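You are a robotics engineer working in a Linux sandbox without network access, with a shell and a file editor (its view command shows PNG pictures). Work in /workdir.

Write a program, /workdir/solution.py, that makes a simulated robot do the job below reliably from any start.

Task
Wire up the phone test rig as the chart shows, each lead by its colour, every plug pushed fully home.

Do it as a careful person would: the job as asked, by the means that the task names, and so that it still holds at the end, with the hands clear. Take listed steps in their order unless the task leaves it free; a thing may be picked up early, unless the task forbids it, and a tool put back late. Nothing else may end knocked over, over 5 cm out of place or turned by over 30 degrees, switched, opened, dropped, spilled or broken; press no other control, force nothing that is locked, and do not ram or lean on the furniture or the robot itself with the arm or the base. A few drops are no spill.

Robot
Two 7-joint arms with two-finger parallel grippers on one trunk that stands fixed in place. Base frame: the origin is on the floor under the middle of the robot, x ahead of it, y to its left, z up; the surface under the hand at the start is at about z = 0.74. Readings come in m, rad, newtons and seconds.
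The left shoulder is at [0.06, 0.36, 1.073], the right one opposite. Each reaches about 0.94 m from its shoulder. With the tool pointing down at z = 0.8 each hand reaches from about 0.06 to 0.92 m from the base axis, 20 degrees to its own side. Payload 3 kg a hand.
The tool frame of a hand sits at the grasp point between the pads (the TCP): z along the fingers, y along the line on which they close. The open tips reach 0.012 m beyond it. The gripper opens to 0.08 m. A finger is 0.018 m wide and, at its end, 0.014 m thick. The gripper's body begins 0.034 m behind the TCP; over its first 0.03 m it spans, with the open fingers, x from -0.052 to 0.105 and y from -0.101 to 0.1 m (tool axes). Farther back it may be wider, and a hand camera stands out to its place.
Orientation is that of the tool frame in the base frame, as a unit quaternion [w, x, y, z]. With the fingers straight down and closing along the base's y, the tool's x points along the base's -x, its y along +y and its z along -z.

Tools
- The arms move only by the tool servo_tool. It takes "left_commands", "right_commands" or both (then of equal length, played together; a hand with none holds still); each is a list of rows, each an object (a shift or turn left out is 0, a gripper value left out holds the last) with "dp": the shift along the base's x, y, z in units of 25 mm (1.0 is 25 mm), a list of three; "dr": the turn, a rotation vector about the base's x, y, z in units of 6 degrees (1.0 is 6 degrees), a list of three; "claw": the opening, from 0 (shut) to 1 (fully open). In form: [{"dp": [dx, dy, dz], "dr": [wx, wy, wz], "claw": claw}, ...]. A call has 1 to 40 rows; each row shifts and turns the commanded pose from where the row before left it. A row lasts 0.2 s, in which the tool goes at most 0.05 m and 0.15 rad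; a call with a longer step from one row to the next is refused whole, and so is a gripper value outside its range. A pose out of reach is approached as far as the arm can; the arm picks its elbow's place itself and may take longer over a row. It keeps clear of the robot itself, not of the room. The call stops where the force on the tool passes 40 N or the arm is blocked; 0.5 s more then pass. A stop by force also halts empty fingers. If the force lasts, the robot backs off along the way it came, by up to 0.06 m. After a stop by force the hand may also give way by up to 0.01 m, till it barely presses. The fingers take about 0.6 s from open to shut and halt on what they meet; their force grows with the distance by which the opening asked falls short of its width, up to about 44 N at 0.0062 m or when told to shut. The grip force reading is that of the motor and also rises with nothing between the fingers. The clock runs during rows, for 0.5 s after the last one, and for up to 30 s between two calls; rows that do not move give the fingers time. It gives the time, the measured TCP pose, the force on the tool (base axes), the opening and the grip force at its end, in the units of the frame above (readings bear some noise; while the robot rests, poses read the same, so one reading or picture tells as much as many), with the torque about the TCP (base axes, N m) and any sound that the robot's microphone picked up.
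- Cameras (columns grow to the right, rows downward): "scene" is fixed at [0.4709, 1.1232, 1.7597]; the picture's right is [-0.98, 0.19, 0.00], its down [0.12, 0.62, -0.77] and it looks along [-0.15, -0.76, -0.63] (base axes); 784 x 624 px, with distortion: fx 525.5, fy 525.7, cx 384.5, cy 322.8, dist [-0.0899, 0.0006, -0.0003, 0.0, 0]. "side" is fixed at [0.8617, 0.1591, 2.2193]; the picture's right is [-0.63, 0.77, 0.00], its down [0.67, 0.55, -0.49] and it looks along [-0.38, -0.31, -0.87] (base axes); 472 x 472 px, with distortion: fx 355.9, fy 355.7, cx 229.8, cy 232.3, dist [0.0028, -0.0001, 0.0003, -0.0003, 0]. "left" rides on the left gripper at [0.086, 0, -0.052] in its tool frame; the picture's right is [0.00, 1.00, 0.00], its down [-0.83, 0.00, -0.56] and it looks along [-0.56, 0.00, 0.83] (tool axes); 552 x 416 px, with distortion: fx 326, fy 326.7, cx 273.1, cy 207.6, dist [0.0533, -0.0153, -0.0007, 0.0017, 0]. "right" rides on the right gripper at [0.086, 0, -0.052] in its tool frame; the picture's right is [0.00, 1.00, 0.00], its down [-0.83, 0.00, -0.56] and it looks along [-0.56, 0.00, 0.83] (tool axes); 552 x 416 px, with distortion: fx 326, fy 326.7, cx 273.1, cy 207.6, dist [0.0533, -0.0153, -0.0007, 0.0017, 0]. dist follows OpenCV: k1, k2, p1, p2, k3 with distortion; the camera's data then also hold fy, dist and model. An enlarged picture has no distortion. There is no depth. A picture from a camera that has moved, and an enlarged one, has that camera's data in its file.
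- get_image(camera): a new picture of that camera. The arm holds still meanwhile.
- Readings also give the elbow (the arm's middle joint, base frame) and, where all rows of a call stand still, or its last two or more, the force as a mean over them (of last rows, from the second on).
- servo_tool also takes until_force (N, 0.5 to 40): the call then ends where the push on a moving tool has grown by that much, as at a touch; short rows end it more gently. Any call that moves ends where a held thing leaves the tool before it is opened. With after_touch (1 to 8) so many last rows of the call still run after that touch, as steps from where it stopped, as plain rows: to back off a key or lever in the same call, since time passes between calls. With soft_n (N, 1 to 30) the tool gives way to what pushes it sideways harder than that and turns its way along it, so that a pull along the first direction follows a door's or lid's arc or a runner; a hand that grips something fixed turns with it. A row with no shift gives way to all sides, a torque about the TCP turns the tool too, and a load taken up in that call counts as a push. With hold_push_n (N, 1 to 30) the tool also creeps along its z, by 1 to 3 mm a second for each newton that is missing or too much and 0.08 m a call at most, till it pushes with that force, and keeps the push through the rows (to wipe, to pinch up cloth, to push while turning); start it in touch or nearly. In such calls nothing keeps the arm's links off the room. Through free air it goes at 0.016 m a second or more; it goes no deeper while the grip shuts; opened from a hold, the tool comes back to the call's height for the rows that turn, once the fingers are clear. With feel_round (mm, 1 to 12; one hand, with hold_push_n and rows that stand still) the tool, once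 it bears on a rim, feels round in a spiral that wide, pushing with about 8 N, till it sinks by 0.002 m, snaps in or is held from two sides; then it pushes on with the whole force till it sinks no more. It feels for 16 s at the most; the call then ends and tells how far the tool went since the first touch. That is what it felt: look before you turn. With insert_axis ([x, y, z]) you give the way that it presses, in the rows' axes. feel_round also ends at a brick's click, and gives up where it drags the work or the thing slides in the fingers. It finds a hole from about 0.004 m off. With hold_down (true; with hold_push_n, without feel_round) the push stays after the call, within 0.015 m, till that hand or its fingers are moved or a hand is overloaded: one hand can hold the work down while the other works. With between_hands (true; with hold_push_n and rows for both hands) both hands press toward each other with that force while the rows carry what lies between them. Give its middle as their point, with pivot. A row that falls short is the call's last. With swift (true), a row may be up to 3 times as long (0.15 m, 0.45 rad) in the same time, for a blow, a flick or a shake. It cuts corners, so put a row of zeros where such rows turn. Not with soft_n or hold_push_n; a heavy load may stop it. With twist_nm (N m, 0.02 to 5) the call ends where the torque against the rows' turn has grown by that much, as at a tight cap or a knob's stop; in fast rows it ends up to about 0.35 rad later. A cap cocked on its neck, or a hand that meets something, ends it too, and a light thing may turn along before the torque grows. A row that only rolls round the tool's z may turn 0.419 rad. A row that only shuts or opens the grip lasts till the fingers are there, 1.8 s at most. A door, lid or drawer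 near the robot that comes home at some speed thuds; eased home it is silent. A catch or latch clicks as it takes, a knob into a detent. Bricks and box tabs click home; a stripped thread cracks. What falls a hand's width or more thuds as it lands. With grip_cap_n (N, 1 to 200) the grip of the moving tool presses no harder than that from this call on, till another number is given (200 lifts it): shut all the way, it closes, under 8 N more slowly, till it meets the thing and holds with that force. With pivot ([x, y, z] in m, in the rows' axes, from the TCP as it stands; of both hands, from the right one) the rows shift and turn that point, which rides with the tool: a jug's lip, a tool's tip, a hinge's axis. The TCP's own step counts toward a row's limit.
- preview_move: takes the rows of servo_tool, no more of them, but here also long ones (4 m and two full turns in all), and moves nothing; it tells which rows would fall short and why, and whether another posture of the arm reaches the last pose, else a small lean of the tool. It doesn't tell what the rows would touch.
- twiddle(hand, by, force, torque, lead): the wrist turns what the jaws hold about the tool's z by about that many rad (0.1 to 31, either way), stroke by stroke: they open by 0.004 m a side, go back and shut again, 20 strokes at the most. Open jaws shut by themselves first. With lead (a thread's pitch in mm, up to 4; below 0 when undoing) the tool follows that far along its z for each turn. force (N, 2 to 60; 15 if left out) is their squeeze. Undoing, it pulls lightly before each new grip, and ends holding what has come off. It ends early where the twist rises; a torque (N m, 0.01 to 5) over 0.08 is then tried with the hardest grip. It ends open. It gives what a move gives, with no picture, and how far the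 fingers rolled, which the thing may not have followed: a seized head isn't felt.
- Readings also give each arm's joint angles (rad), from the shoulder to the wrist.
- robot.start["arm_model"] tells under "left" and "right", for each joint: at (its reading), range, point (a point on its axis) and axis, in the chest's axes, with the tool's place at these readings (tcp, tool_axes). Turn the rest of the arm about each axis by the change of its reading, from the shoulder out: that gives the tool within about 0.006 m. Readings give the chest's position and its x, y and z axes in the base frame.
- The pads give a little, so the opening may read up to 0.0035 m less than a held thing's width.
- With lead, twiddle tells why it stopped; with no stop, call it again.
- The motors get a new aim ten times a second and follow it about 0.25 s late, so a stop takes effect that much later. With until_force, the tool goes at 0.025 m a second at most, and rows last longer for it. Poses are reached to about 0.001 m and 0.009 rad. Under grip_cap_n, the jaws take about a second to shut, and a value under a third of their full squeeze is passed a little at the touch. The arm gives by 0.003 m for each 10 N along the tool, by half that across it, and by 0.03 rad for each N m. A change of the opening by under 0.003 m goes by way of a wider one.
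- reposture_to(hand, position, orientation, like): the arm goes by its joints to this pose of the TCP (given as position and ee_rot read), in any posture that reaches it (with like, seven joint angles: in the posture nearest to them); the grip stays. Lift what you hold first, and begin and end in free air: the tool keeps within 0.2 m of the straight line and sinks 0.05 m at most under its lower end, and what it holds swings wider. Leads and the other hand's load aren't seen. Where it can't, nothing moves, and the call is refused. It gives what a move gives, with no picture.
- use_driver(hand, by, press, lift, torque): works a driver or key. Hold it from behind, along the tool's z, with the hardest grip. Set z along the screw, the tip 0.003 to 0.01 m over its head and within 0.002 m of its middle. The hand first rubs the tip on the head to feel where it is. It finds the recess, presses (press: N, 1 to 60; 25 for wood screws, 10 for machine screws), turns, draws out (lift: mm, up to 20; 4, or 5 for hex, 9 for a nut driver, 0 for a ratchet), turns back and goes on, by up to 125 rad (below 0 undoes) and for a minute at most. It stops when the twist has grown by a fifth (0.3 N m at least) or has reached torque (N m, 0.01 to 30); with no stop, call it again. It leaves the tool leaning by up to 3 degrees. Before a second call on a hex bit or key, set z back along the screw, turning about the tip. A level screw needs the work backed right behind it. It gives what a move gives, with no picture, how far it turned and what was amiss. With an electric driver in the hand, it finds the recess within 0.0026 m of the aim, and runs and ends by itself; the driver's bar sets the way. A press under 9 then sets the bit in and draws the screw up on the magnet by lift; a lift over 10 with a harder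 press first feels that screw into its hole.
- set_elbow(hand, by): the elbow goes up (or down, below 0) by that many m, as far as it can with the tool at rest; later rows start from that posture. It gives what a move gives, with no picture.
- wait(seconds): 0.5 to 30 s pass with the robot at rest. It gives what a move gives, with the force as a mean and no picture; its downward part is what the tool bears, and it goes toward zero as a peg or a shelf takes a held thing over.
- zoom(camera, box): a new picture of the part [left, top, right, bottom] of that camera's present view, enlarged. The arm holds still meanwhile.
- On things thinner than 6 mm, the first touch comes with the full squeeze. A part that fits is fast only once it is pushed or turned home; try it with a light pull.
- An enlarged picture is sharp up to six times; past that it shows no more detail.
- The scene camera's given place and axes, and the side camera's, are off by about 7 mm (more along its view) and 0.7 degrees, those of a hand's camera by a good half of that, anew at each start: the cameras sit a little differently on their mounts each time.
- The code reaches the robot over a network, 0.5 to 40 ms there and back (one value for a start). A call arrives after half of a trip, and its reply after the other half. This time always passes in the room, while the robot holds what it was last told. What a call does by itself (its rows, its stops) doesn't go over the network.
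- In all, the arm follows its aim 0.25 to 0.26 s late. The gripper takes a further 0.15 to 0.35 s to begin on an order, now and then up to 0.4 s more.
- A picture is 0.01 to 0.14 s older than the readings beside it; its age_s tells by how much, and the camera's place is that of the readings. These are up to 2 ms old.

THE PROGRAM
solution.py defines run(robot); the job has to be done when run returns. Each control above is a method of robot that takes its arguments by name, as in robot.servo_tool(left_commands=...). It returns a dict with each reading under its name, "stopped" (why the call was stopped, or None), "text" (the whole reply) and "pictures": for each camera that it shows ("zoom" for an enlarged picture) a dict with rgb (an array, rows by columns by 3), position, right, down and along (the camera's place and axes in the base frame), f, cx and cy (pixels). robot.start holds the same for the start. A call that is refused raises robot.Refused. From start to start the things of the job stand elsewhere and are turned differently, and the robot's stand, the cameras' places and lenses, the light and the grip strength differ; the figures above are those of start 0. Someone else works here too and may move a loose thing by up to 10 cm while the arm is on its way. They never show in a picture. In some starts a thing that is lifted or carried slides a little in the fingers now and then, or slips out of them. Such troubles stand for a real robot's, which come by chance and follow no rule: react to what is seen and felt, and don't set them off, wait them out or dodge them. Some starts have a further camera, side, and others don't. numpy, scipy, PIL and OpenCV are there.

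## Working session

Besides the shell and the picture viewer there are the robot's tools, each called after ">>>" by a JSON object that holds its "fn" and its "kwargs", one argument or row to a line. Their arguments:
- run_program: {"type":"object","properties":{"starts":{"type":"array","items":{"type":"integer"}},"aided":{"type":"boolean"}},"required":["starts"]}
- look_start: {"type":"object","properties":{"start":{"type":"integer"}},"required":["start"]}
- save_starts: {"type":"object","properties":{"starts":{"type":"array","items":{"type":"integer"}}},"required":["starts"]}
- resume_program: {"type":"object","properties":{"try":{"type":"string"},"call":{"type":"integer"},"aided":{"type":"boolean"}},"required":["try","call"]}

Start 0 reads:
time: 0.0
left_position: [0.5684, 0.2173, 1.0741]
left_ee_rot: [0.0, 0.0, 1.0, 0.0]
left_contact_force: [0.1, -0.1, 0.6]
left_torque: [-0.01, 0.0, -0.03]
left_width: 0.0798
left_grip_force: 0.0
left_joint angles: [0.18, -0.059, 0.093, 2.131, 0.005, 1.07, 0.269]
left_elbow: [0.1194, 0.3405, 1.3939]
right_position: [0.5525, -0.2344, 1.1136]
right_ee_rot: [0.0, 0.0, 1.0, 0.0]
right_contact_force: [-1.3, 0.1, 0.2]
right_torque: [-0.02, -0.01, 0.0]
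right_width: 0.08
right_grip_force: 0.0
right_joint angles: [0.154, -0.148, 0.091, 2.128, 0.014, 1.162, 0.239]
right_elbow: [0.0916, -0.3468, 1.397]
chest position: [-0.0, 0.0, 1.0729]
chest axes: [[1.0, -0.0002, 0.0], [0.0002, 1.0, 0.0], [0.0, 0.0, 1.0]]
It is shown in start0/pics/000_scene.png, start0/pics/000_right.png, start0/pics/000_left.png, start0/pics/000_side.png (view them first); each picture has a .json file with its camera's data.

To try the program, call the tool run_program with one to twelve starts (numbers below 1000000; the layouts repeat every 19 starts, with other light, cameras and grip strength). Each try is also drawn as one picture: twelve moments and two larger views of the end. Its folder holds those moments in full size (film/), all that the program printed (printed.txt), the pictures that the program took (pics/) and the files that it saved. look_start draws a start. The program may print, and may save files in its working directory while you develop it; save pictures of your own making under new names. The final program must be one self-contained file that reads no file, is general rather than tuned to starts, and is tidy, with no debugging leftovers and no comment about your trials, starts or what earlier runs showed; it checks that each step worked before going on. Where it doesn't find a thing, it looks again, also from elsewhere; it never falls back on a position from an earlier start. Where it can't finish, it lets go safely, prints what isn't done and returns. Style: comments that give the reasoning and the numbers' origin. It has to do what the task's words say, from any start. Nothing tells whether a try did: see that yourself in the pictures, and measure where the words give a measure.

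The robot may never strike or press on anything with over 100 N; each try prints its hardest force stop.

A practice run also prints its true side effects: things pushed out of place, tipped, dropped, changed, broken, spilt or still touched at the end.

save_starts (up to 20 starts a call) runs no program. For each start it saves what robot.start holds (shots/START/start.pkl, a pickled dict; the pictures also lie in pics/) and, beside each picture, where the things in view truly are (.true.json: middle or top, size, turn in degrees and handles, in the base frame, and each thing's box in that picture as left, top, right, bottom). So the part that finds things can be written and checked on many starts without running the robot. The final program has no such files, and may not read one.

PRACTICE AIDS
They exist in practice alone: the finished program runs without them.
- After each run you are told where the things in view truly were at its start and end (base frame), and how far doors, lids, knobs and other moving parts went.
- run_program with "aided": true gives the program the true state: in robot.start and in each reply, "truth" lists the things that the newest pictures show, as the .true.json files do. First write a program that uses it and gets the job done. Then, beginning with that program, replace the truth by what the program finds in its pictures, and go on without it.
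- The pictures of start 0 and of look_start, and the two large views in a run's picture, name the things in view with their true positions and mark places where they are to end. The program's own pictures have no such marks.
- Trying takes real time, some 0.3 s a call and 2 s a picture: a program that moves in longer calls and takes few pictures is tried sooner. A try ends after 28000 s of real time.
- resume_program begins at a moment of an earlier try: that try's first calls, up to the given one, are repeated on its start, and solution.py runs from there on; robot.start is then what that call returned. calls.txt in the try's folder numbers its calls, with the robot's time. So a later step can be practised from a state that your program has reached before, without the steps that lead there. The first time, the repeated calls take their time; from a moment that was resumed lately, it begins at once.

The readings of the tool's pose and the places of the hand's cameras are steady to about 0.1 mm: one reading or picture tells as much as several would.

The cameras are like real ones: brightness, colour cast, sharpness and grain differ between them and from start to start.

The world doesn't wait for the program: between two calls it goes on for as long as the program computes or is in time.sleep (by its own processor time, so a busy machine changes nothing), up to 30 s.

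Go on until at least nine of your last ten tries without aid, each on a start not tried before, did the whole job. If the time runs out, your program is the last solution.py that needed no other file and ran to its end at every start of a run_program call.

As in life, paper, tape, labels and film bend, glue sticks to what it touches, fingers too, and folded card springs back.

```bash
cd /workdir; ls -laR . | head -50; cat start0/pics/*.json; nproc; free -g; python3 -c "import cv2, scipy, numpy; print(cv2.__version__, scipy.__version__, numpy.__version__)"
```

```text
.:
total 16
drwxr-xr-x  4 agent agent 4096 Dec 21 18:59 .
drwxr-xr-x 22 root  root  4096 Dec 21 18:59 ..
drwxr-xr-x  2 agent agent 4096 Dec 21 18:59 pics
drwxr-xr-x  3 agent agent 4096 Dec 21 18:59 start0

./pics:
total 8
drwxr-xr-x 2 agent agent 4096 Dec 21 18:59 .
drwxr-xr-x 4 agent agent 4096 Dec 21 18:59 ..

./start0:
total 12
drwxr-xr-x 3 agent agent 4096 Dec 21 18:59 .
drwxr-xr-x 4 agent agent 4096 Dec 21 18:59 ..
drwxr-xr-x 2 agent agent 4096 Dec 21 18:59 pics

./start0/pics:
total 1624
drwxr-xr-x 2 agent agent   4096 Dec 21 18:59 .
drwxr-xr-x 3 agent agent   4096 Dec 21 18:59 ..
-rw-r--r-- 1 agent agent    270 Jan  1  1970 000_left.json
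-rw-r--r-- 1 agent agent 290851 Jan  1  1970 000_left.png
-rw-r--r-- 1 agent agent    274 Jan  1  1970 000_right.json
-rw-r--r-- 1 agent agent 311970 Jan  1  1970 000_right.png
-rw-r--r-- 1 agent agent    270 Jan  1  1970 000_scene.json
-rw-r--r-- 1 agent agent 689734 Jan  1  1970 000_scene.png
-rw-r--r-- 1 agent agent    277 Jan  1  1970 000_side.json
-rw-r--r-- 1 agent agent 335424 Jan  1  1970 000_side.png
{"position": [0.4825, 0.2171, 1.1267], "right": [-0.0012, 1.0, 0.0], "down": [0.8273, 0.001, 0.5617], "along": [0.5617, 0.0006, -0.8273], "f": 326.0, "cx": 273.1, "cy": 207.6, "fy": 326.7, "dist": [0.0533, -0.0153, -0.0007, 0.0017, 0], "model": "radial", "age_s": 0.112}{"position": [0.4658, -0.2349, 1.1656], "right": [-0.0013, 1.0, 0.0003], "down": [0.8272, 0.0009, 0.5619], "along": [0.5619, 0.001, -0.8272], "f": 326.0, "cx": 273.1, "cy": 207.6, "fy": 326.7, "dist": [0.0533, -0.0153, -0.0007, 0.0017, 0], "model": "radial", "age_s": 0.076}{"position": [0.4709, 1.1232, 1.7597], "right": [-0.9812, 0.193, 0.0], "down": [0.122, 0.6206, -0.7746], "along": [-0.1495, -0.76, -0.6325], "f": 525.5, "cx": 384.5, "cy": 322.8, "fy": 525.7, "dist": [-0.0899, 0.0006, -0.0003, 0.0, 0], "model": "radial", "age_s": 0.096}{"position": [0.8617, 0.1591, 2.2193], "right": [-0.6345, 0.7729, 0.0], "down": [0.6722, 0.5519, -0.4935], "along": [-0.3814, -0.3132, -0.8697], "f": 355.9, "cx": 229.8, "cy": 232.3, "fy": 355.7, "dist": [0.0028, -0.0001, 0.0003, -0.0003, 0], "model": "radial", "age_s": 0.081}2
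               total        used        free      shared  buff/cache   available
Mem:               3           0           3           0           0           3
Swap:              0           0           0
4.12.0 1.16.1 2.3.5
```

View /workdir/start0/pics/000_scene.png

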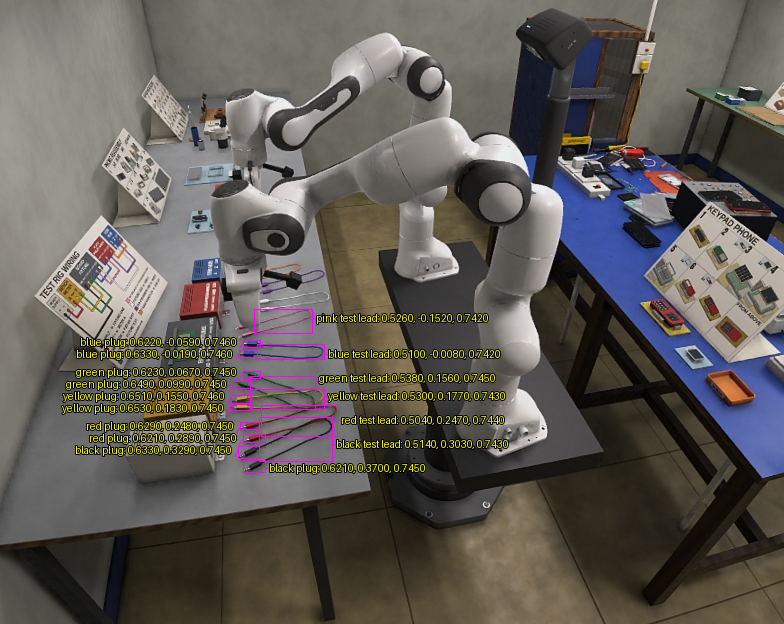

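View /workdir/start0/pics/000_right.png

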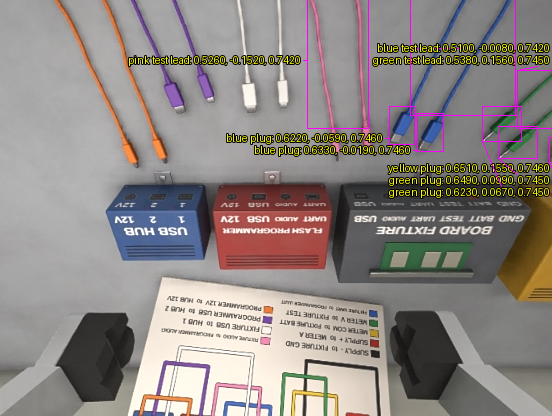

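View /workdir/start0/pics/000_left.png

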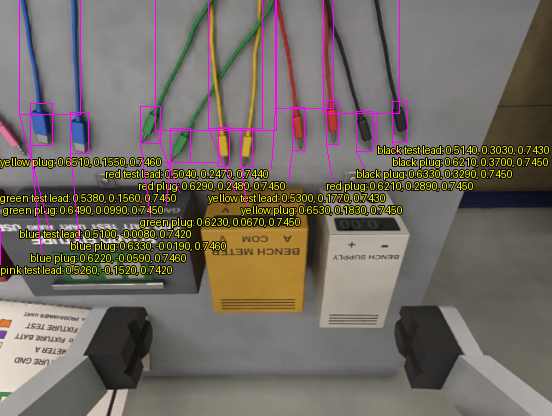

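View /workdir/start0/pics/000_side.png

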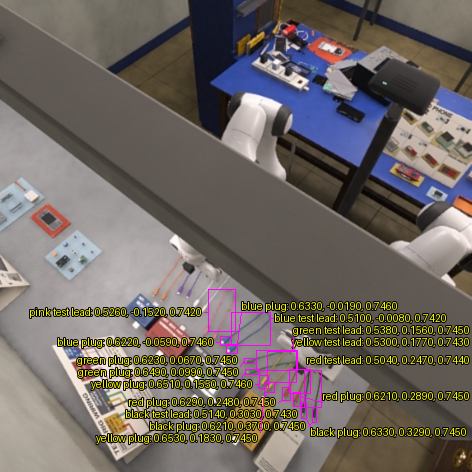

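>>> {"fn": "save_starts", "kwargs": {
  "starts": [0,1,2,3,4,5,6,7,8,9,10,11,12,13,14,15,16,17,18]
}}

```text
shots/0: start.pkl, pics/000_scene.true.json, pics/000_right.true.json, pics/000_left.true.json, pics/000_side.true.json
shots/1: start.pkl, pics/000_scene.true.json, pics/000_right.true.json, pics/000_left.true.json, pics/000_side.true.json
shots/2: start.pkl, pics/000_scene.true.json, pics/000_right.true.json, pics/000_left.true.json, pics/000_side.true.json
shots/3: start.pkl, pics/000_scene.true.json, pics/000_right.true.json, pics/000_left.true.json, pics/000_side.true.json
shots/4: start.pkl, pics/000_scene.true.json, pics/000_right.true.json, pics/000_left.true.json, pics/000_side.true.json
shots/5: start.pkl, pics/000_scene.true.json, pics/000_right.true.json, pics/000_left.true.json, pics/000_side.true.json
shots/6: start.pkl, pics/000_scene.true.json, pics/000_right.true.json, pics/000_left.true.json, pics/000_side.true.json
shots/7: start.pkl, pics/000_scene.true.json, pics/000_right.true.json, pics/000_left.true.json, pics/000_side.true.json
shots/8: start.pkl, pics/000_scene.true.json, pics/000_right.true.json, pics/000_left.true.json, pics/000_side.true.json
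shots/9: start.pkl, pics/000_scene.true.json, pics/000_right.true.json, pics/000_left.true.json, pics/000_side.true.json
shots/10: start.pkl, pics/000_scene.true.json, pics/000_right.true.json, pics/000_left.true.json, pics/000_side.true.json
shots/11: start.pkl, pics/000_scene.true.json, pics/000_right.true.json, pics/000_left.true.json, pics/000_side.true.json
shots/12: start.pkl, pics/000_scene.true.json, pics/000_right.true.json, pics/000_left.true.json, pics/000_side.true.json
shots/13: start.pkl, pics/000_scene.true.json, pics/000_right.true.json, pics/000_left.true.json, pics/000_side.true.json
shots/14: start.pkl, pics/000_scene.true.json, pics/000_right.true.json, pics/000_left.true.json, pics/000_side.true.json
shots/15: start.pkl, pics/000_scene.true.json, pics/000_right.true.json, pics/000_left.true.json, pics/000_side.true.json
shots/16: start.pkl, pics/000_scene.true.json, pics/000_right.true.json, pics/000_left.true.json, pics/000_side.true.json
shots/17: start.pkl, pics/000_scene.true.json, pics/000_right.true.json, pics/000_left.true.json, pics/000_side.true.json
shots/18: start.pkl, pics/000_scene.true.json, pics/000_right.true.json, pics/000_left.true.json, pics/000_side.true.json
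```

```bash
cd /workdir; ls shots/0/pics; cat shots/0/pics/000_right.true.json; echo; python3 -c "
import pickle
s=pickle.load(open('shots/0/start.pkl','rb'))
for k,v in s.items():
    if k=='pictures':
        for c,p in v.items(): print(c,{a:(b.shape if hasattr(b,'shape') and a=='rgb' else b) for a,b in p.items()})
    else: print(k,repr(v))
"; pip list 2>/dev/null; which tesseract gcc g++; fc-list | head -30
```

```text
000_left.json
000_left.png
000_left.true.json
000_right.json
000_right.png
000_right.true.json
000_scene.json
000_scene.png
000_scene.true.json
000_side.json
000_side.png
000_side.true.json
{"time_s": 0.0, "things": [{"name": "black test lead", "centre": [0.514, 0.303, 0.743], "corners": [[0.611, 0.32, 0.745], [0.599, 0.36, 0.745], [0.432, 0.288, 0.742], [0.445, 0.259, 0.743]], "top_z": 0.746}, {"name": "black plug", "centre": [0.621, 0.37, 0.745], "size": [0.011, 0.011, 0.053], "yaw": -66.0, "tilt": 90, "foot_top_z": [0.74, 0.751]}, {"name": "black plug", "centre": [0.633, 0.329, 0.745], "size": [0.011, 0.011, 0.053], "yaw": -66.0, "tilt": 90, "foot_top_z": [0.74, 0.751]}, {"name": "red test lead", "centre": [0.504, 0.247, 0.744], "corners": [[0.605, 0.244, 0.746], [0.597, 0.284, 0.745], [0.418, 0.248, 0.748], [0.422, 0.22, 0.745]], "top_z": 0.748}, {"name": "red plug", "centre": [0.621, 0.289, 0.745], "size": [0.011, 0.011, 0.053], "yaw": -79.0, "tilt": 90, "foot_top_z": [0.74, 0.751]}, {"name": "red plug", "centre": [0.629, 0.248, 0.745], "size": [0.011, 0.011, 0.053], "yaw": -81.0, "tilt": 90, "foot_top_z": [0.74, 0.751]}, {"name": "yellow test lead", "centre": [0.53, 0.177, 0.743], "corners": [[0.629, 0.187, 0.745], [0.447, 0.192, 0.742], [0.445, 0.165, 0.742], [0.627, 0.154, 0.747]], "top_z": 0.747}, {"name": "yellow plug", "centre": [0.653, 0.183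, 0.745], "size": [0.011, 0.011, 0.053], "yaw": -101.0, "tilt": 90, "foot_top_z": [0.74, 0.751]}, {"name": "yellow plug", "centre": [0.651, 0.155, 0.746], "size": [0.011, 0.011, 0.053], "yaw": -89.0, "tilt": 87, "foot_top_z": [0.739, 0.753], "box": [549, 137, 557, 162]}, {"name": "green test lead", "centre": [0.538, 0.156, 0.745], "corners": [[0.629, 0.112, 0.745], [0.488, 0.22, 0.747], [0.466, 0.192, 0.747], [0.603, 0.081, 0.745]], "top_z": 0.747, "box": [517, 70, 558, 128]}, {"name": "green plug", "centre": [0.649, 0.099, 0.745], "size": [0.011, 0.011, 0.053], "yaw": -124.0, "tilt": 90, "foot_top_z": [0.74, 0.751], "box": [498, 126, 537, 158]}, {"name": "green plug", "centre": [0.623, 0.067, 0.745], "size": [0.011, 0.011, 0.053], "yaw": -123.0, "tilt": 90, "foot_top_z": [0.74, 0.751], "box": [482, 106, 521, 141]}, {"name": "blue test lead", "centre": [0.51, -0.008, 0.742], "corners": [[0.61, -0.013, 0.746], [0.435, 0.027, 0.742], [0.423, -0.002, 0.742], [0.6, -0.053, 0.746]], "top_z": 0.746, "box": [410, -8, 515, 115]}, {"name": "blue plug", "centre": [0.633, -0.019, 0.746], "size": [0.015, 0.012, 0.05], "yaw": -105.0, "tilt": 90, "foot_top_z": [0.74, 0.752], "box": [417, 113, 443, 151]}, {"name": "blue plug", "centre": [0.622, -0.059, 0.746], "size": [0.015, 0.012, 0.05], "yaw": -105.0, "tilt": 90, "foot_top_z": [0.74, 0.752], "box": [389, 106, 414, 144]}, {"name": "pink test lead", "centre": [0.526, -0.152, 0.742], "corners": [[0.626, -0.149, 0.745], [0.616, -0.108, 0.745], [0.443, -0.158, 0.742], [0.447, -0.189, 0.742]], "top_z": 0.745, "box": [307, -5, 368, 128]}]}
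stopped None
text 'time: 0.0\nleft_position: [0.5684, 0.2173, 1.0741]\nleft_ee_rot: [0.0, 0.0, 1.0, 0.0]\nleft_contact_force: [0.1, -0.1, 0.6]\nleft_torque: [-0.01, 0.0, -0.03]\nleft_width: 0.0798\nleft_grip_force: 0.0\nleft_joint angles: [0.18, -0.059, 0.093, 2.131, 0.005, 1.07, 0.269]\nleft_elbow: [0.1194, 0.3405, 1.3939]\nright_position: [0.5525, -0.2344, 1.1136]\nright_ee_rot: [0.0, 0.0, 1.0, 0.0]\nright_contact_force: [-1.3, 0.1, 0.2]\nright_torque: [-0.02, -0.01, 0.0]\nright_width: 0.08\nright_grip_force: 0.0\nright_joint angles: [0.154, -0.148, 0.091, 2.128, 0.014, 1.162, 0.239]\nright_elbow: [0.0916, -0.3468, 1.397]\nchest position: [-0.0, 0.0, 1.0729]\nchest axes: [[1.0, -0.0002, 0.0], [0.0002, 1.0, 0.0], [0.0, 0.0, 1.0]]'
time 0.0
left_position [0.5684, 0.2173, 1.0741]
left_ee_rot [0.0, 0.0, 1.0, 0.0]
left_contact_force [0.1, -0.1, 0.6]
left_torque [-0.01, 0.0, -0.03]
left_width 0.0798
left_grip_force 0.0
left_joint angles [0.18, -0.059, 0.093, 2.131, 0.005, 1.07, 0.269]
left_elbow [0.1194, 0.3405, 1.3939]
right_position [0.5525, -0.2344, 1.1136]
right_ee_rot [0.0, 0.0, 1.0, 0.0]
right_contact_force [-1.3, 0.1, 0.2]
right_torque [-0.02, -0.01, 0.0]
right_width 0.08
right_grip_force 0.0
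right_joint angles [0.154, -0.148, 0.091, 2.128, 0.014, 1.162, 0.239]
right_elbow [0.0916, -0.3468, 1.397]
chest position [-0.0, 0.0, 1.0729]
chest axes [[1.0, -0.0002, 0.0], [0.0002, 1.0, 0.0], [0.0, 0.0, 1.0]]
scene {'position': array([0.4709, 1.1232, 1.7597]), 'right': array([-0.9812,  0.193 ,  0.    ]), 'down': array([ 0.122 ,  0.6206, -0.7746]), 'along': array([-0.1495, -0.76  , -0.6325]), 'f': 525.5, 'cx': 384.5, 'cy': 322.8, 'fy': 525.7, 'dist': array([-0.0899,  0.0006, -0.0003,  0.    ,  0.    ]), 'model': 'radial', 'age_s': 0.096, 'rgb': (624, 784, 3)}
right {'position': array([ 0.4658, -0.2349,  1.1656]), 'right': array([-1.3e-03,  1.0e+00,  3.0e-04]), 'down': array([0.8272, 0.0009, 0.5619]), 'along': array([ 0.5619,  0.001 , -0.8272]), 'f': 326.0, 'cx': 273.1, 'cy': 207.6, 'fy': 326.7, 'dist': array([ 0.0533, -0.0153, -0.0007,  0.0017,  0.    ]), 'model': 'radial', 'age_s': 0.076, 'rgb': (416, 552, 3)}
left {'position': array([0.4825, 0.2171, 1.1267]), 'right': array([-0.0012,  1.    ,  0.    ]), 'down': array([0.8273, 0.001 , 0.5617]), 'along': array([ 5.617e-01,  6.000e-04, -8.273e-01]), 'f': 326.0, 'cx': 273.1, 'cy': 207.6, 'fy': 326.7, 'dist': array([ 0.0533, -0.0153, -0.0007,  0.0017,  0.    ]), 'model': 'radial', 'age_s': 0.112, 'rgb': (416, 552, 3)}
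side {'position': array([0.8617, 0.1591, 2.2193]), 'right': array([-0.6345,  0.7729,  0.    ]), 'down': array([ 0.6722,  0.5519, -0.4935]), 'along': array([-0.3814, -0.3132, -0.8697]), 'f': 355.9, 'cx': 229.8, 'cy': 232.3, 'fy': 355.7, 'dist': array([ 0.0028, -0.0001,  0.0003, -0.0003,  0.    ]), 'model': 'radial', 'age_s': 0.081, 'rgb': (472, 472, 3)}
arm_model {'left': {'at': [0.17977, -0.05882, 0.0918, 2.13035, 0.00611, 1.06989, 0.26826], 'range': [[-2.86234, 2.86234], [-1.72788, 1.72788], [-2.86234, 2.86234], [0.10472, 3.03687], [-2.86234, 2.86234], [-0.57596, 3.12414], [-3.64774, 2.07694]], 'point': [[0.06, 0.36, 0.0], [0.06, 0.36, 0.0], [0.0417, 0.3633, 0.3155], [0.1211, 0.3412, 0.3203], [0.4839, 0.2409, 0.2082], [0.4839, 0.2409, 0.2082], [0.5687, 0.2176, 0.1012]], 'axis': [[0.0, 0.0, -1.0], [0.1788, 0.9839, 0.0], [0.0578, -0.0105, -0.9983], [0.2681, 0.9634, 0.0054], [-0.8457, 0.2326, 0.4804], [0.2652, 0.9642, 0.0], [0.0001, -0.0001, 1.0]], 'slides': [False, False, False, False, False, False, False], 'tcp': [0.5687, 0.2176, 0.0012], 'tool_axes': [[-1.0, 0.0002, 0.0001], [0.0002, 1.0, 0.0001], [-0.0001, 0.0001, -1.0]]}, 'right': {'at': [0.15429, -0.14853, 0.09111, 2.12756, 0.01466, 1.16187, 0.23876], 'range': [[-2.86234, 2.86234], [-1.72788, 1.72788], [-2.86234, 2.86234], [0.10472, 3.03687], [-2.86234, 2.86234], [-0.57596, 3.12414], [-3.64774, 2.07694]], 'point': [[0.06, -0.36, 0.0], [0.06, -0.36, 0.0], [0.0138, -0.3672, 0.3125], [0.0929, -0.3473, 0.3247], [0.4669, -0.2551, 0.2477], [0.4669, -0.2551, 0.2477], [0.5524, -0.2343, 0.1407]], 'axis': [[0.0, 0.0, 1.0], [-0.1537, 0.9881, 0.0], [-0.1462, -0.0227, 0.989], [-0.242, 0.9702, -0.0135], [0.8916, 0.2168, -0.3976], [-0.2363, 0.9717, 0.0], [0.0, 0.0, -1.0]], 'slides': [False, False, False, False, False, False, False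], 'tcp': [0.5524, -0.2343, 0.0407], 'tool_axes': [[-1.0, 0.0001, 0.0], [0.0001, 1.0, 0.0], [0.0, 0.0, -1.0]]}}which: no tesseract in (/usr/local/sbin:/usr/local/bin:/usr/sbin:/usr/bin:/sbin:/bin)
which: no gcc in (/usr/local/sbin:/usr/local/bin:/usr/sbin:/usr/bin:/sbin:/bin)
which: no g++ in (/usr/local/sbin:/usr/local/bin:/usr/sbin:/usr/bin:/sbin:/bin)
bash: fc-list: command not found
```

View /workdir/v/m0.png

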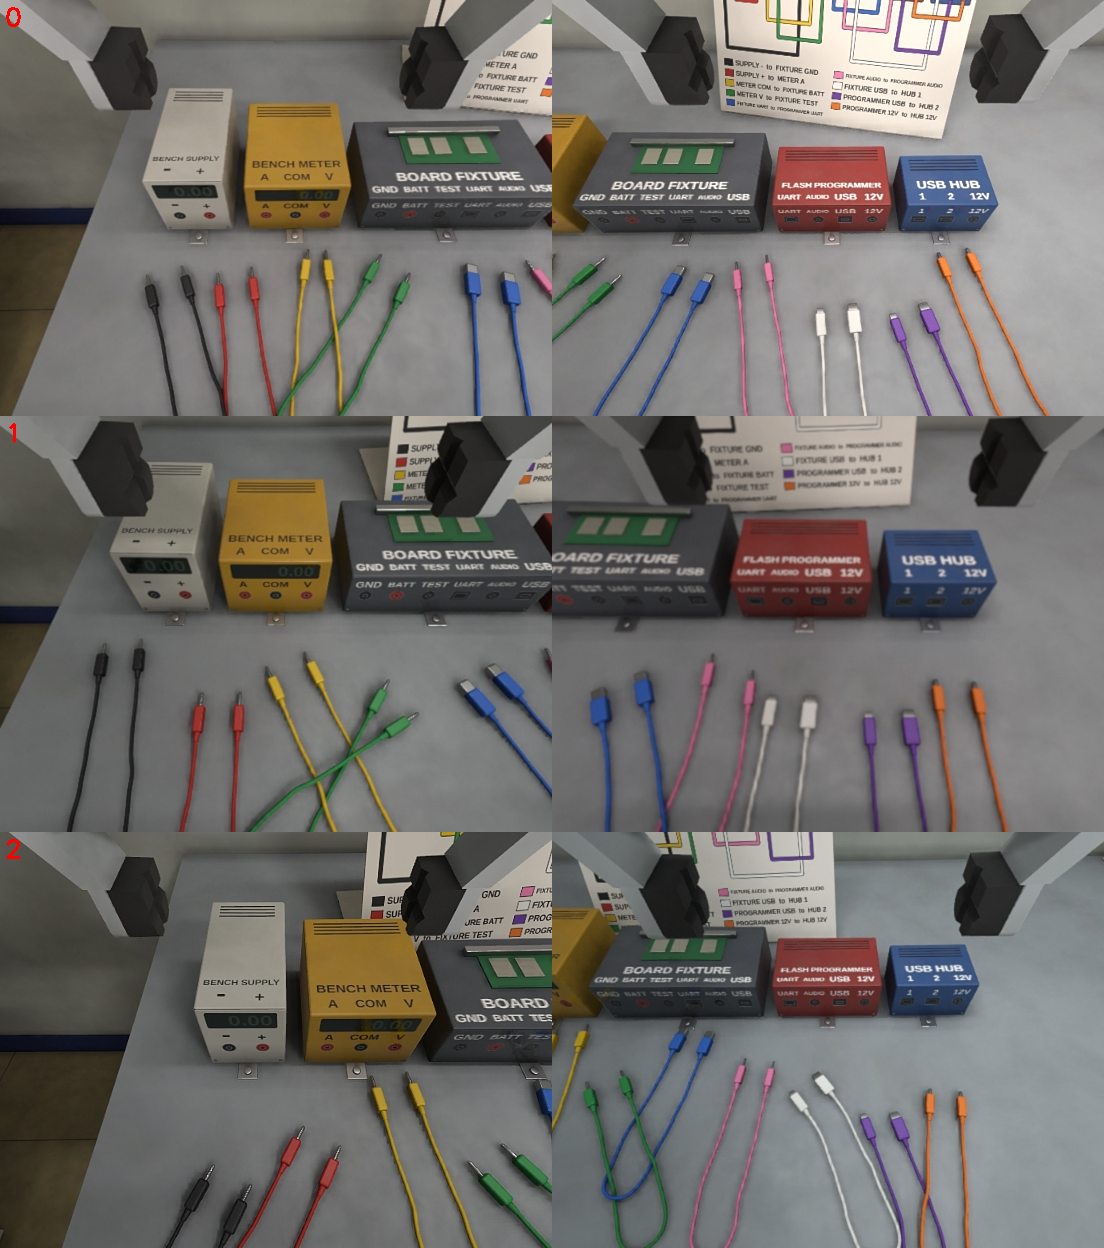

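View /workdir/v/m3.png

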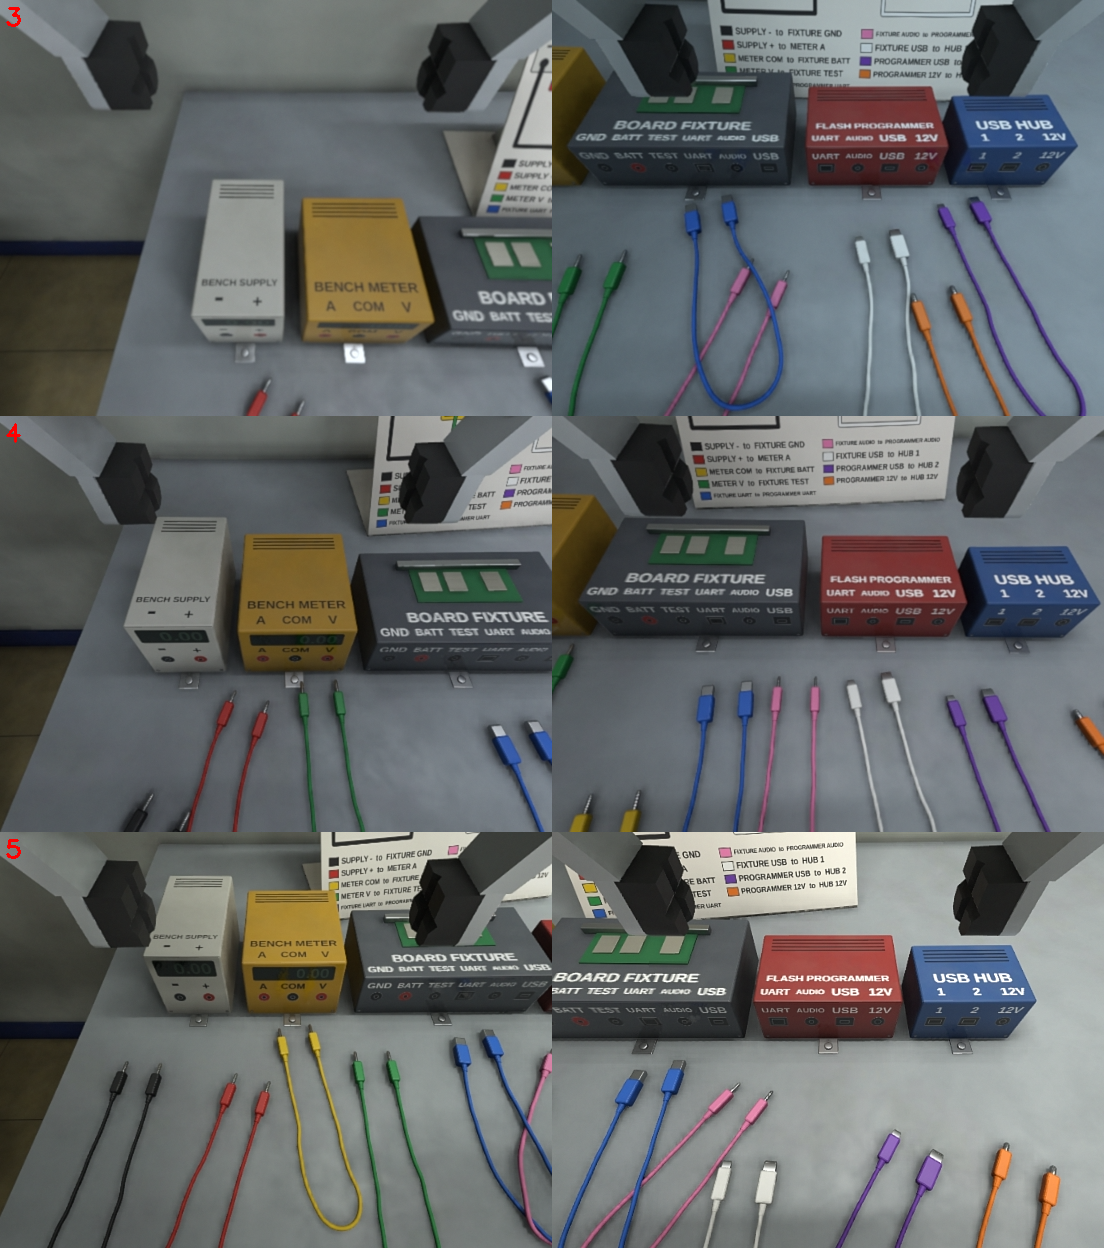

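View /workdir/v/m6.png

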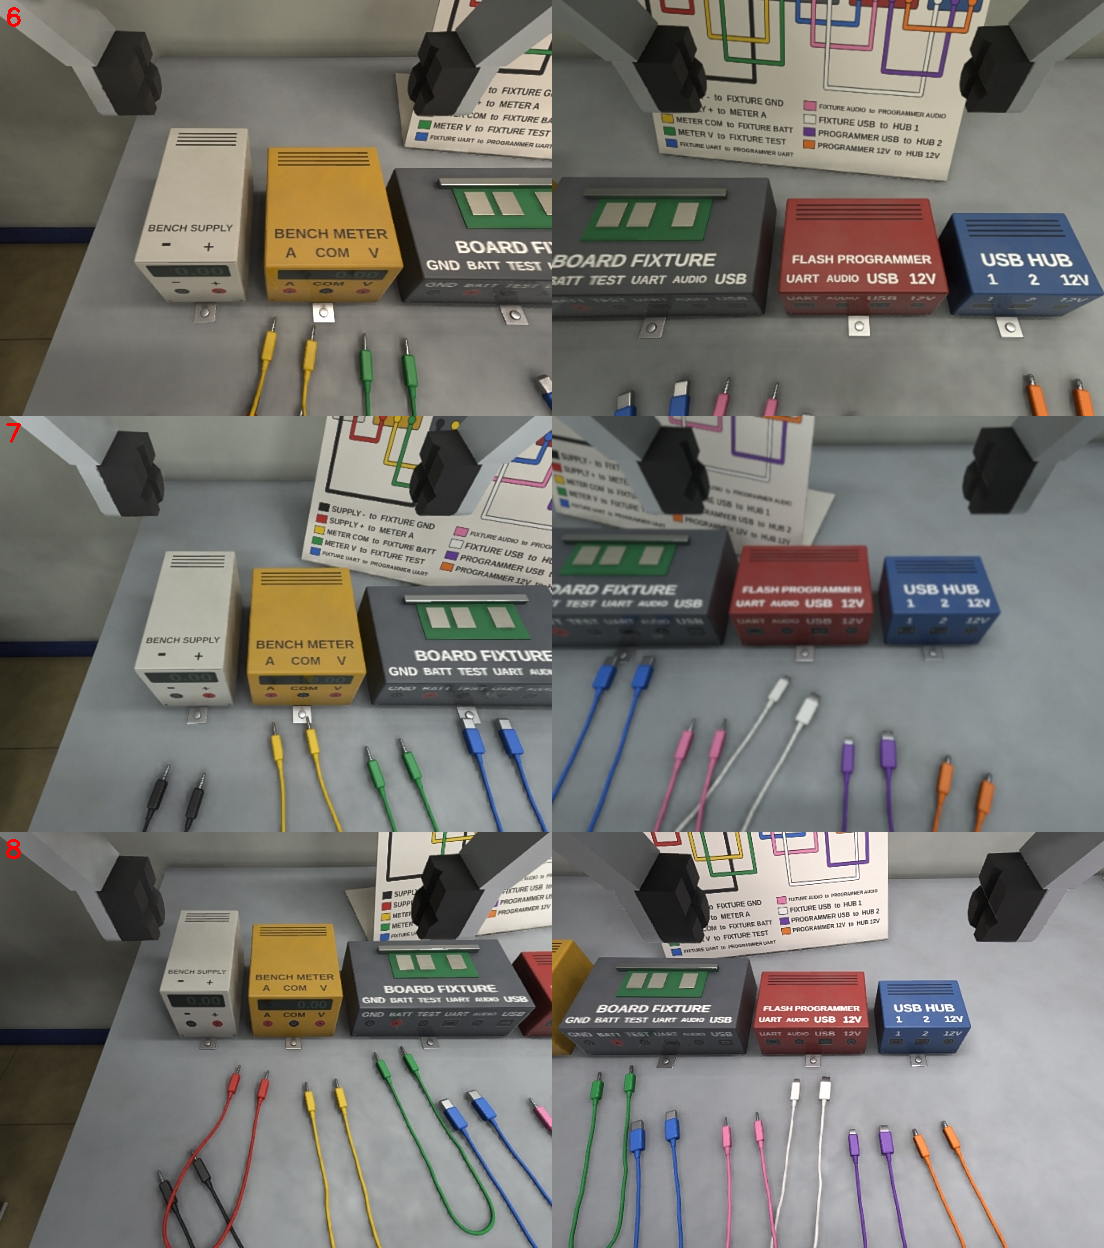

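View /workdir/v/m9.png

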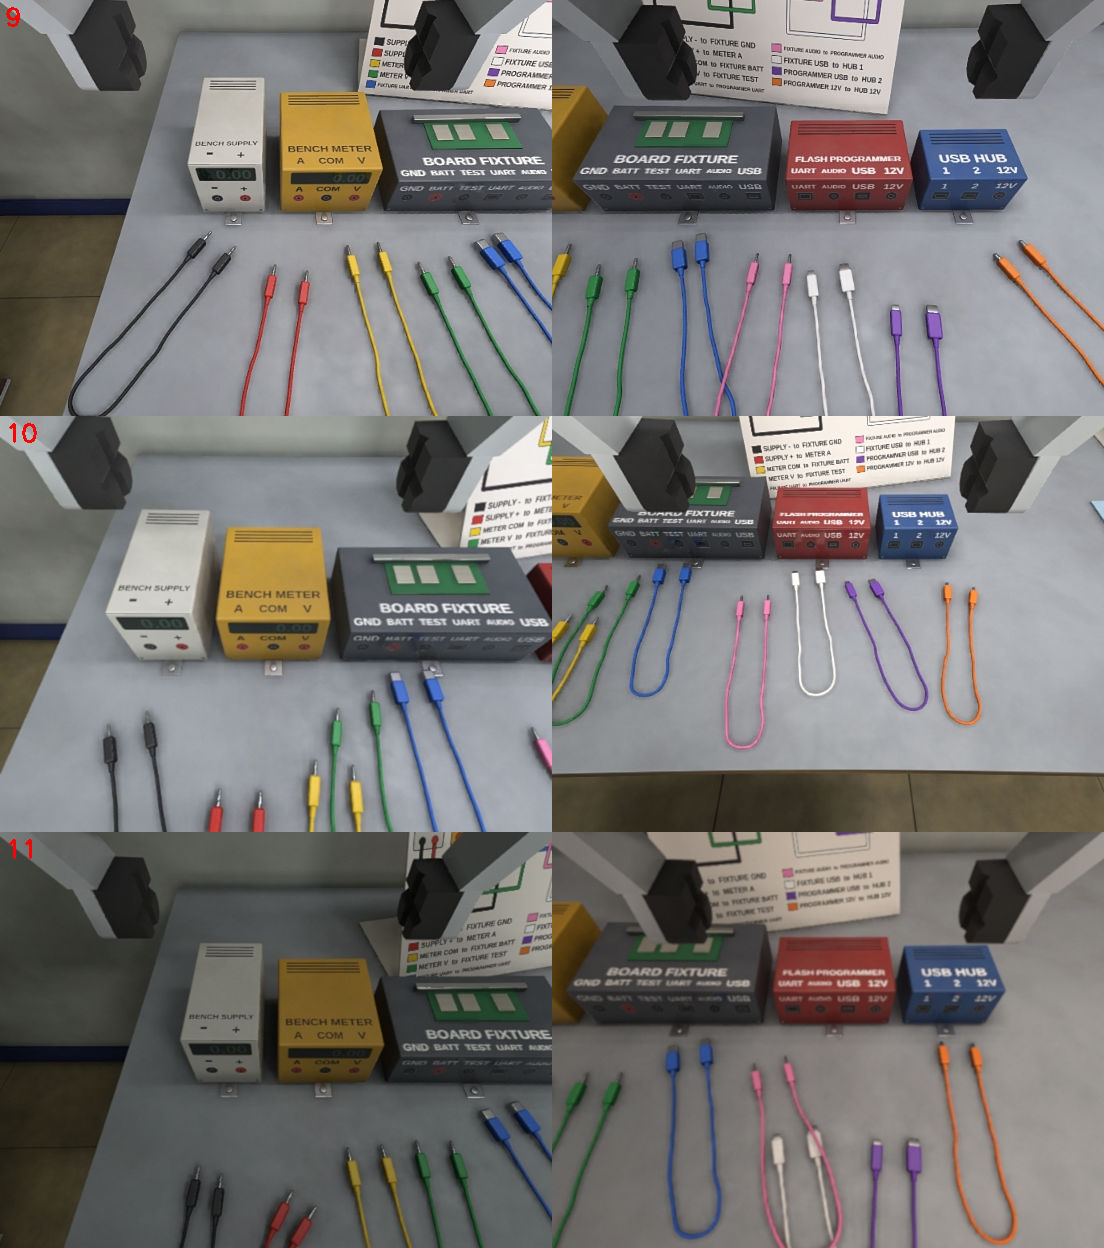

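View /workdir/v/m12.png

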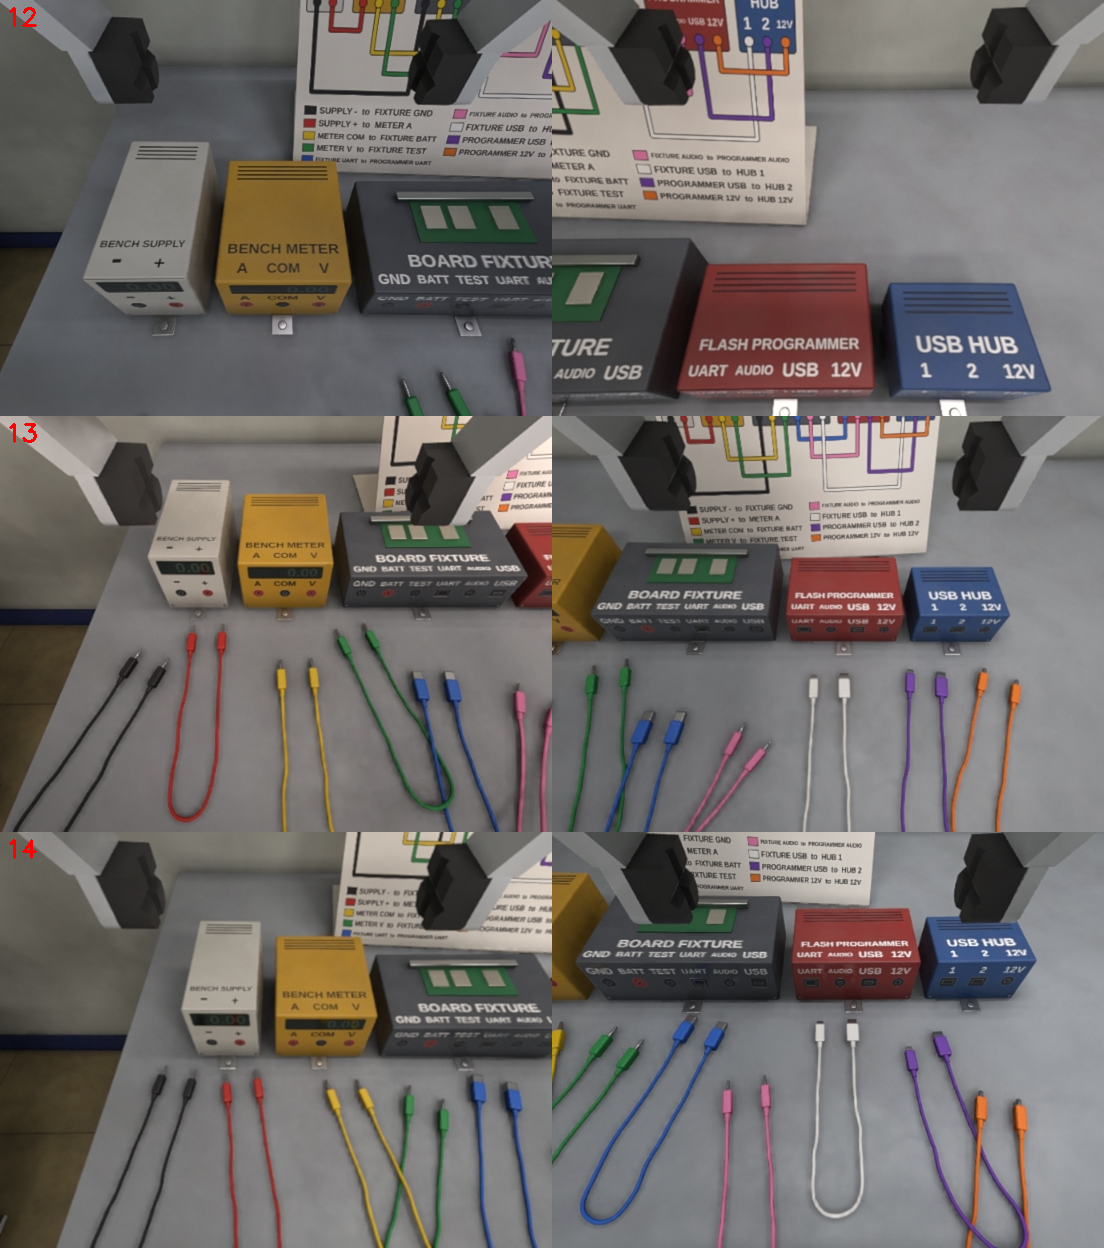

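View /workdir/v/m15.png

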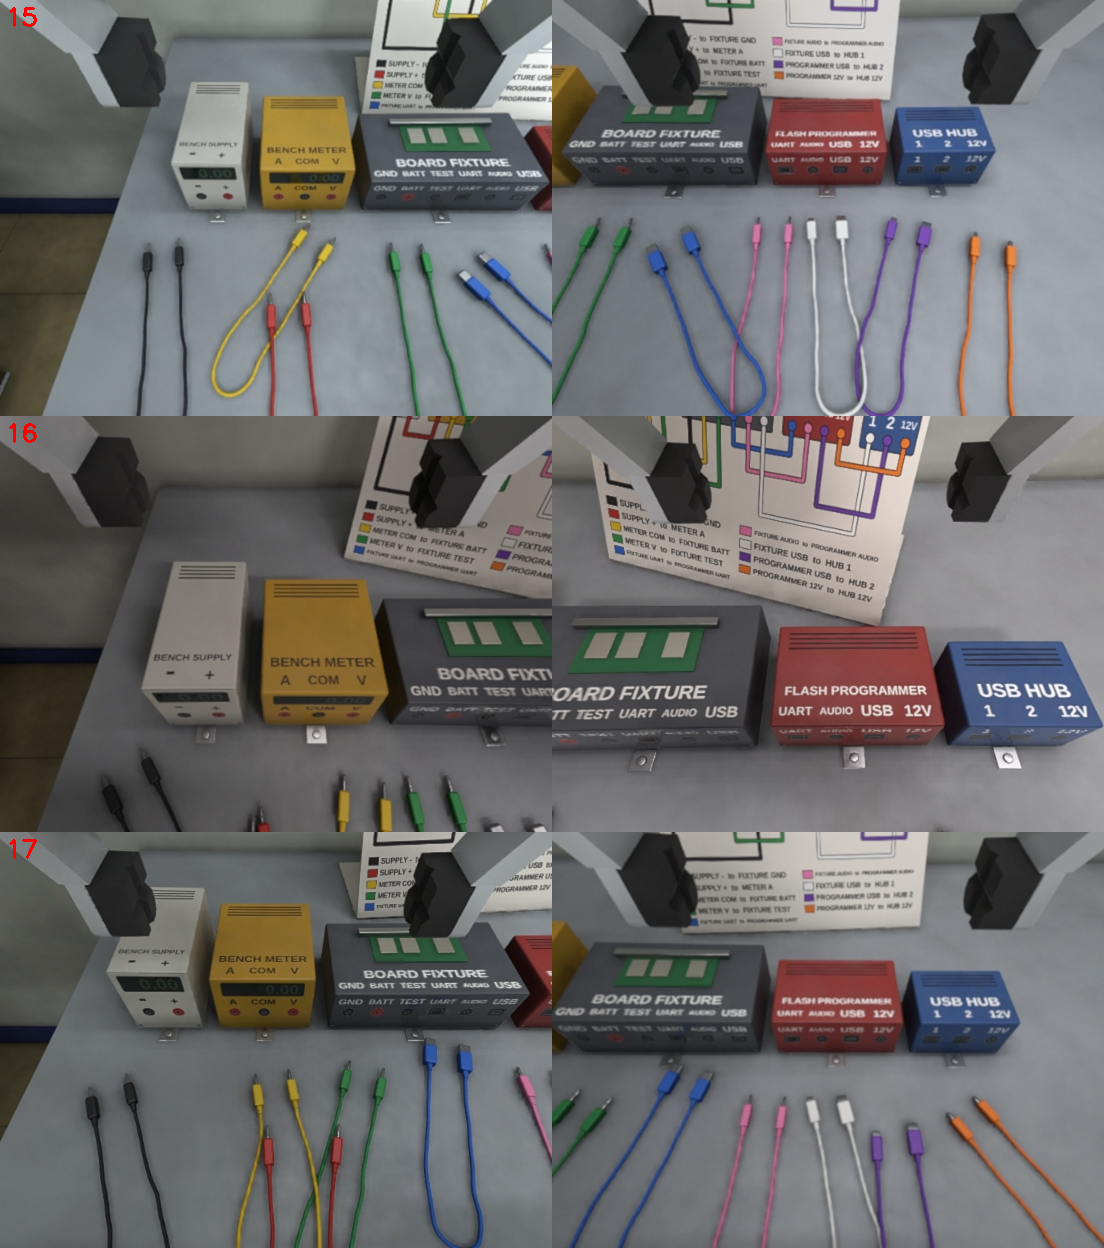

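```bash
cd /workdir; python3 - <<'E'
import json,glob
for i in range(19):
    names={}
    for f in sorted(glob.glob(f'shots/{i}/pics/*.true.json')):
        for t in json.load(open(f))['things']:
            if 'lead' in t['name']: continue
            names[(t['name'],tuple(t.get('centre',t.get('top',[]))))]=t
    print(i,[(k[0].split()[0],*k[1],t.get('yaw'),t.get('tilt')) for k,t in names.items()] if i<4 else len(names))
    if i==0: print({k[0]:t['size'] for k,t in names.items()})
import numpy as np
A=[]
for i in range(19):
    for t in json.load(open(f'shots/{i}/pics/000_scene.true.json'))['things']:
        if 'plug' in t['name']: A.append([*t['centre'],t['yaw'],t['tilt']])
A=np.array(A);print(A.min(0),A.max(0))
E
cat > solution.py <<'E'
import numpy as np, pickle
from scipy.spatial.transform import Rotation as Rot
def run(robot):
    s=robot.start
    print(s.get('truth'))
    def rot(q): return Rot.from_quat([q[1],q[2],q[3],q[0]])
    def go(hand,p,R):
        nonlocal s
        p0=np.array(s[hand+'_position']); R0=rot(s[hand+'_ee_rot'])
        dp=np.array(p)-p0; dr=(R*R0.inv()).as_rotvec()
        n=int(max(1,np.ceil(np.linalg.norm(dp)/0.04),np.ceil(np.linalg.norm(dr)/0.12)))
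        r=robot.servo_tool(**{hand+'_commands':[dict(dp=list(dp/n/0.025),dr=list(np.degrees(dr)/n/6))]*n})
        print(r['text'], list(r.keys()), list(r['pictures'].keys()))
        s=r
    D=rot([0,0,1,0])
    go('right',[0.6,-0.15,0.95],Rot.from_euler('y',-25,degrees=True)*D)
    r=robot.get_image(camera='right'); print(r['text'],list(r.keys()))
    r=robot.zoom(camera='right',box=[138,104,414,312]); print(r['text'],{k:v for k,v in r['pictures']['zoom'].items() if k!='rgb'})
    go('right',[0.65,-0.15,0.80],D)
    r=robot.get_image(camera='right')
    r=robot.zoom(camera='right',box=[138,104,414,312])
    r=robot.zoom(camera='right',box=[230,150,322,220])
    go('right',[0.62,-0.25,1.05],Rot.from_euler('y',-30,degrees=True)*D)
    r=robot.get_image(camera='right')
    go('left',[0.66,0.2,0.80],D)
    r=robot.get_image(camera='left')
    r=robot.zoom(camera='left',box=[138,104,414,312])
    print(r.get('truth'))
    r=robot.zoom(camera='scene',box=[20,200,200,360])
    r=robot.zoom(camera='scene',box=[130,230,330,480])
E
```

```text
0 [('black', 0.621, 0.37, 0.745, -66.0, 90), ('black', 0.633, 0.329, 0.745, -66.0, 90), ('red', 0.621, 0.289, 0.745, -79.0, 90), ('red', 0.629, 0.248, 0.745, -81.0, 90), ('yellow', 0.653, 0.183, 0.745, -101.0, 90), ('yellow', 0.651, 0.155, 0.746, -89.0, 87), ('green', 0.649, 0.099, 0.745, -124.0, 90), ('green', 0.623, 0.067, 0.745, -123.0, 90), ('blue', 0.633, -0.019, 0.746, -105.0, 90), ('blue', 0.622, -0.059, 0.746, -105.0, 90)]
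{'black plug': [0.011, 0.011, 0.053], 'red plug': [0.011, 0.011, 0.053], 'yellow plug': [0.011, 0.011, 0.053], 'green plug': [0.011, 0.011, 0.053], 'blue plug': [0.015, 0.012, 0.05]}
1 [('black', 0.686, 0.497, 0.745, -81.0, 90), ('black', 0.693, 0.455, 0.745, -81.0, 90), ('red', 0.623, 0.375, 0.745, -89.0, 90), ('red', 0.624, 0.333, 0.745, -89.0, 90), ('yellow', 0.657, 0.295, 0.745, -67.0, 90), ('yellow', 0.676, 0.25, 0.745, -68.0, 90), ('green', 0.643, 0.181, 0.746, 56.0, 92), ('green', 0.614, 0.164, 0.745, 30.0, 90), ('blue', 0.642, 0.075, 0.746, -64.0, 90), ('blue', 0.661, 0.038, 0.746, -64.0, 90)]
2 [('black', 0.571, 0.314, 0.745, -116.0, 90), ('black', 0.552, 0.276, 0.745, -116.0, 90), ('red', 0.609, 0.224, 0.745, -119.0, 90), ('red', 0.589, 0.187, 0.745, -119.0, 90), ('yellow', 0.666, 0.126, 0.745, -83.0, 90), ('yellow', 0.672, 0.085, 0.745, -83.0, 90), ('green', 0.576, 0.035, 0.746, -57.0, 89), ('green', 0.594, -0.004, 0.746, -57.0, 87), ('blue', 0.663, -0.057, 0.746, -100.0, 90), ('blue', 0.656, -0.098, 0.746, -99.0, 90)]
3 [('black', 0.466, 0.202, 0.745, -90.0, 90), ('black', 0.466, 0.16, 0.745, -90.0, 90), ('red', 0.602, 0.256, 0.745, -119.0, 90), ('red', 0.581, 0.219, 0.745, -119.0, 90), ('yellow', 0.547, 0.127, 0.745, -76.0, 90), ('yellow', 0.554, 0.086, 0.745, -77.0, 90), ('green', 0.54, 0.038, 0.745, -86.0, 90), ('green', 0.545, -0.004, 0.745, -91.0, 90), ('blue', 0.607, -0.068, 0.746, -72.0, 90), ('blue', 0.62, -0.108, 0.746, -72.0, 90)]
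4 10
5 10
6 10
7 10
8 10
9 10
10 10
11 10
12 10
13 10
14 10
15 10
16 10
17 10
18 10
[ 4.14e-01 -1.70e-01  7.45e-01 -1.72e+02  8.70e+01] [ 0.722  0.513  0.747 81.    92.   ]
```

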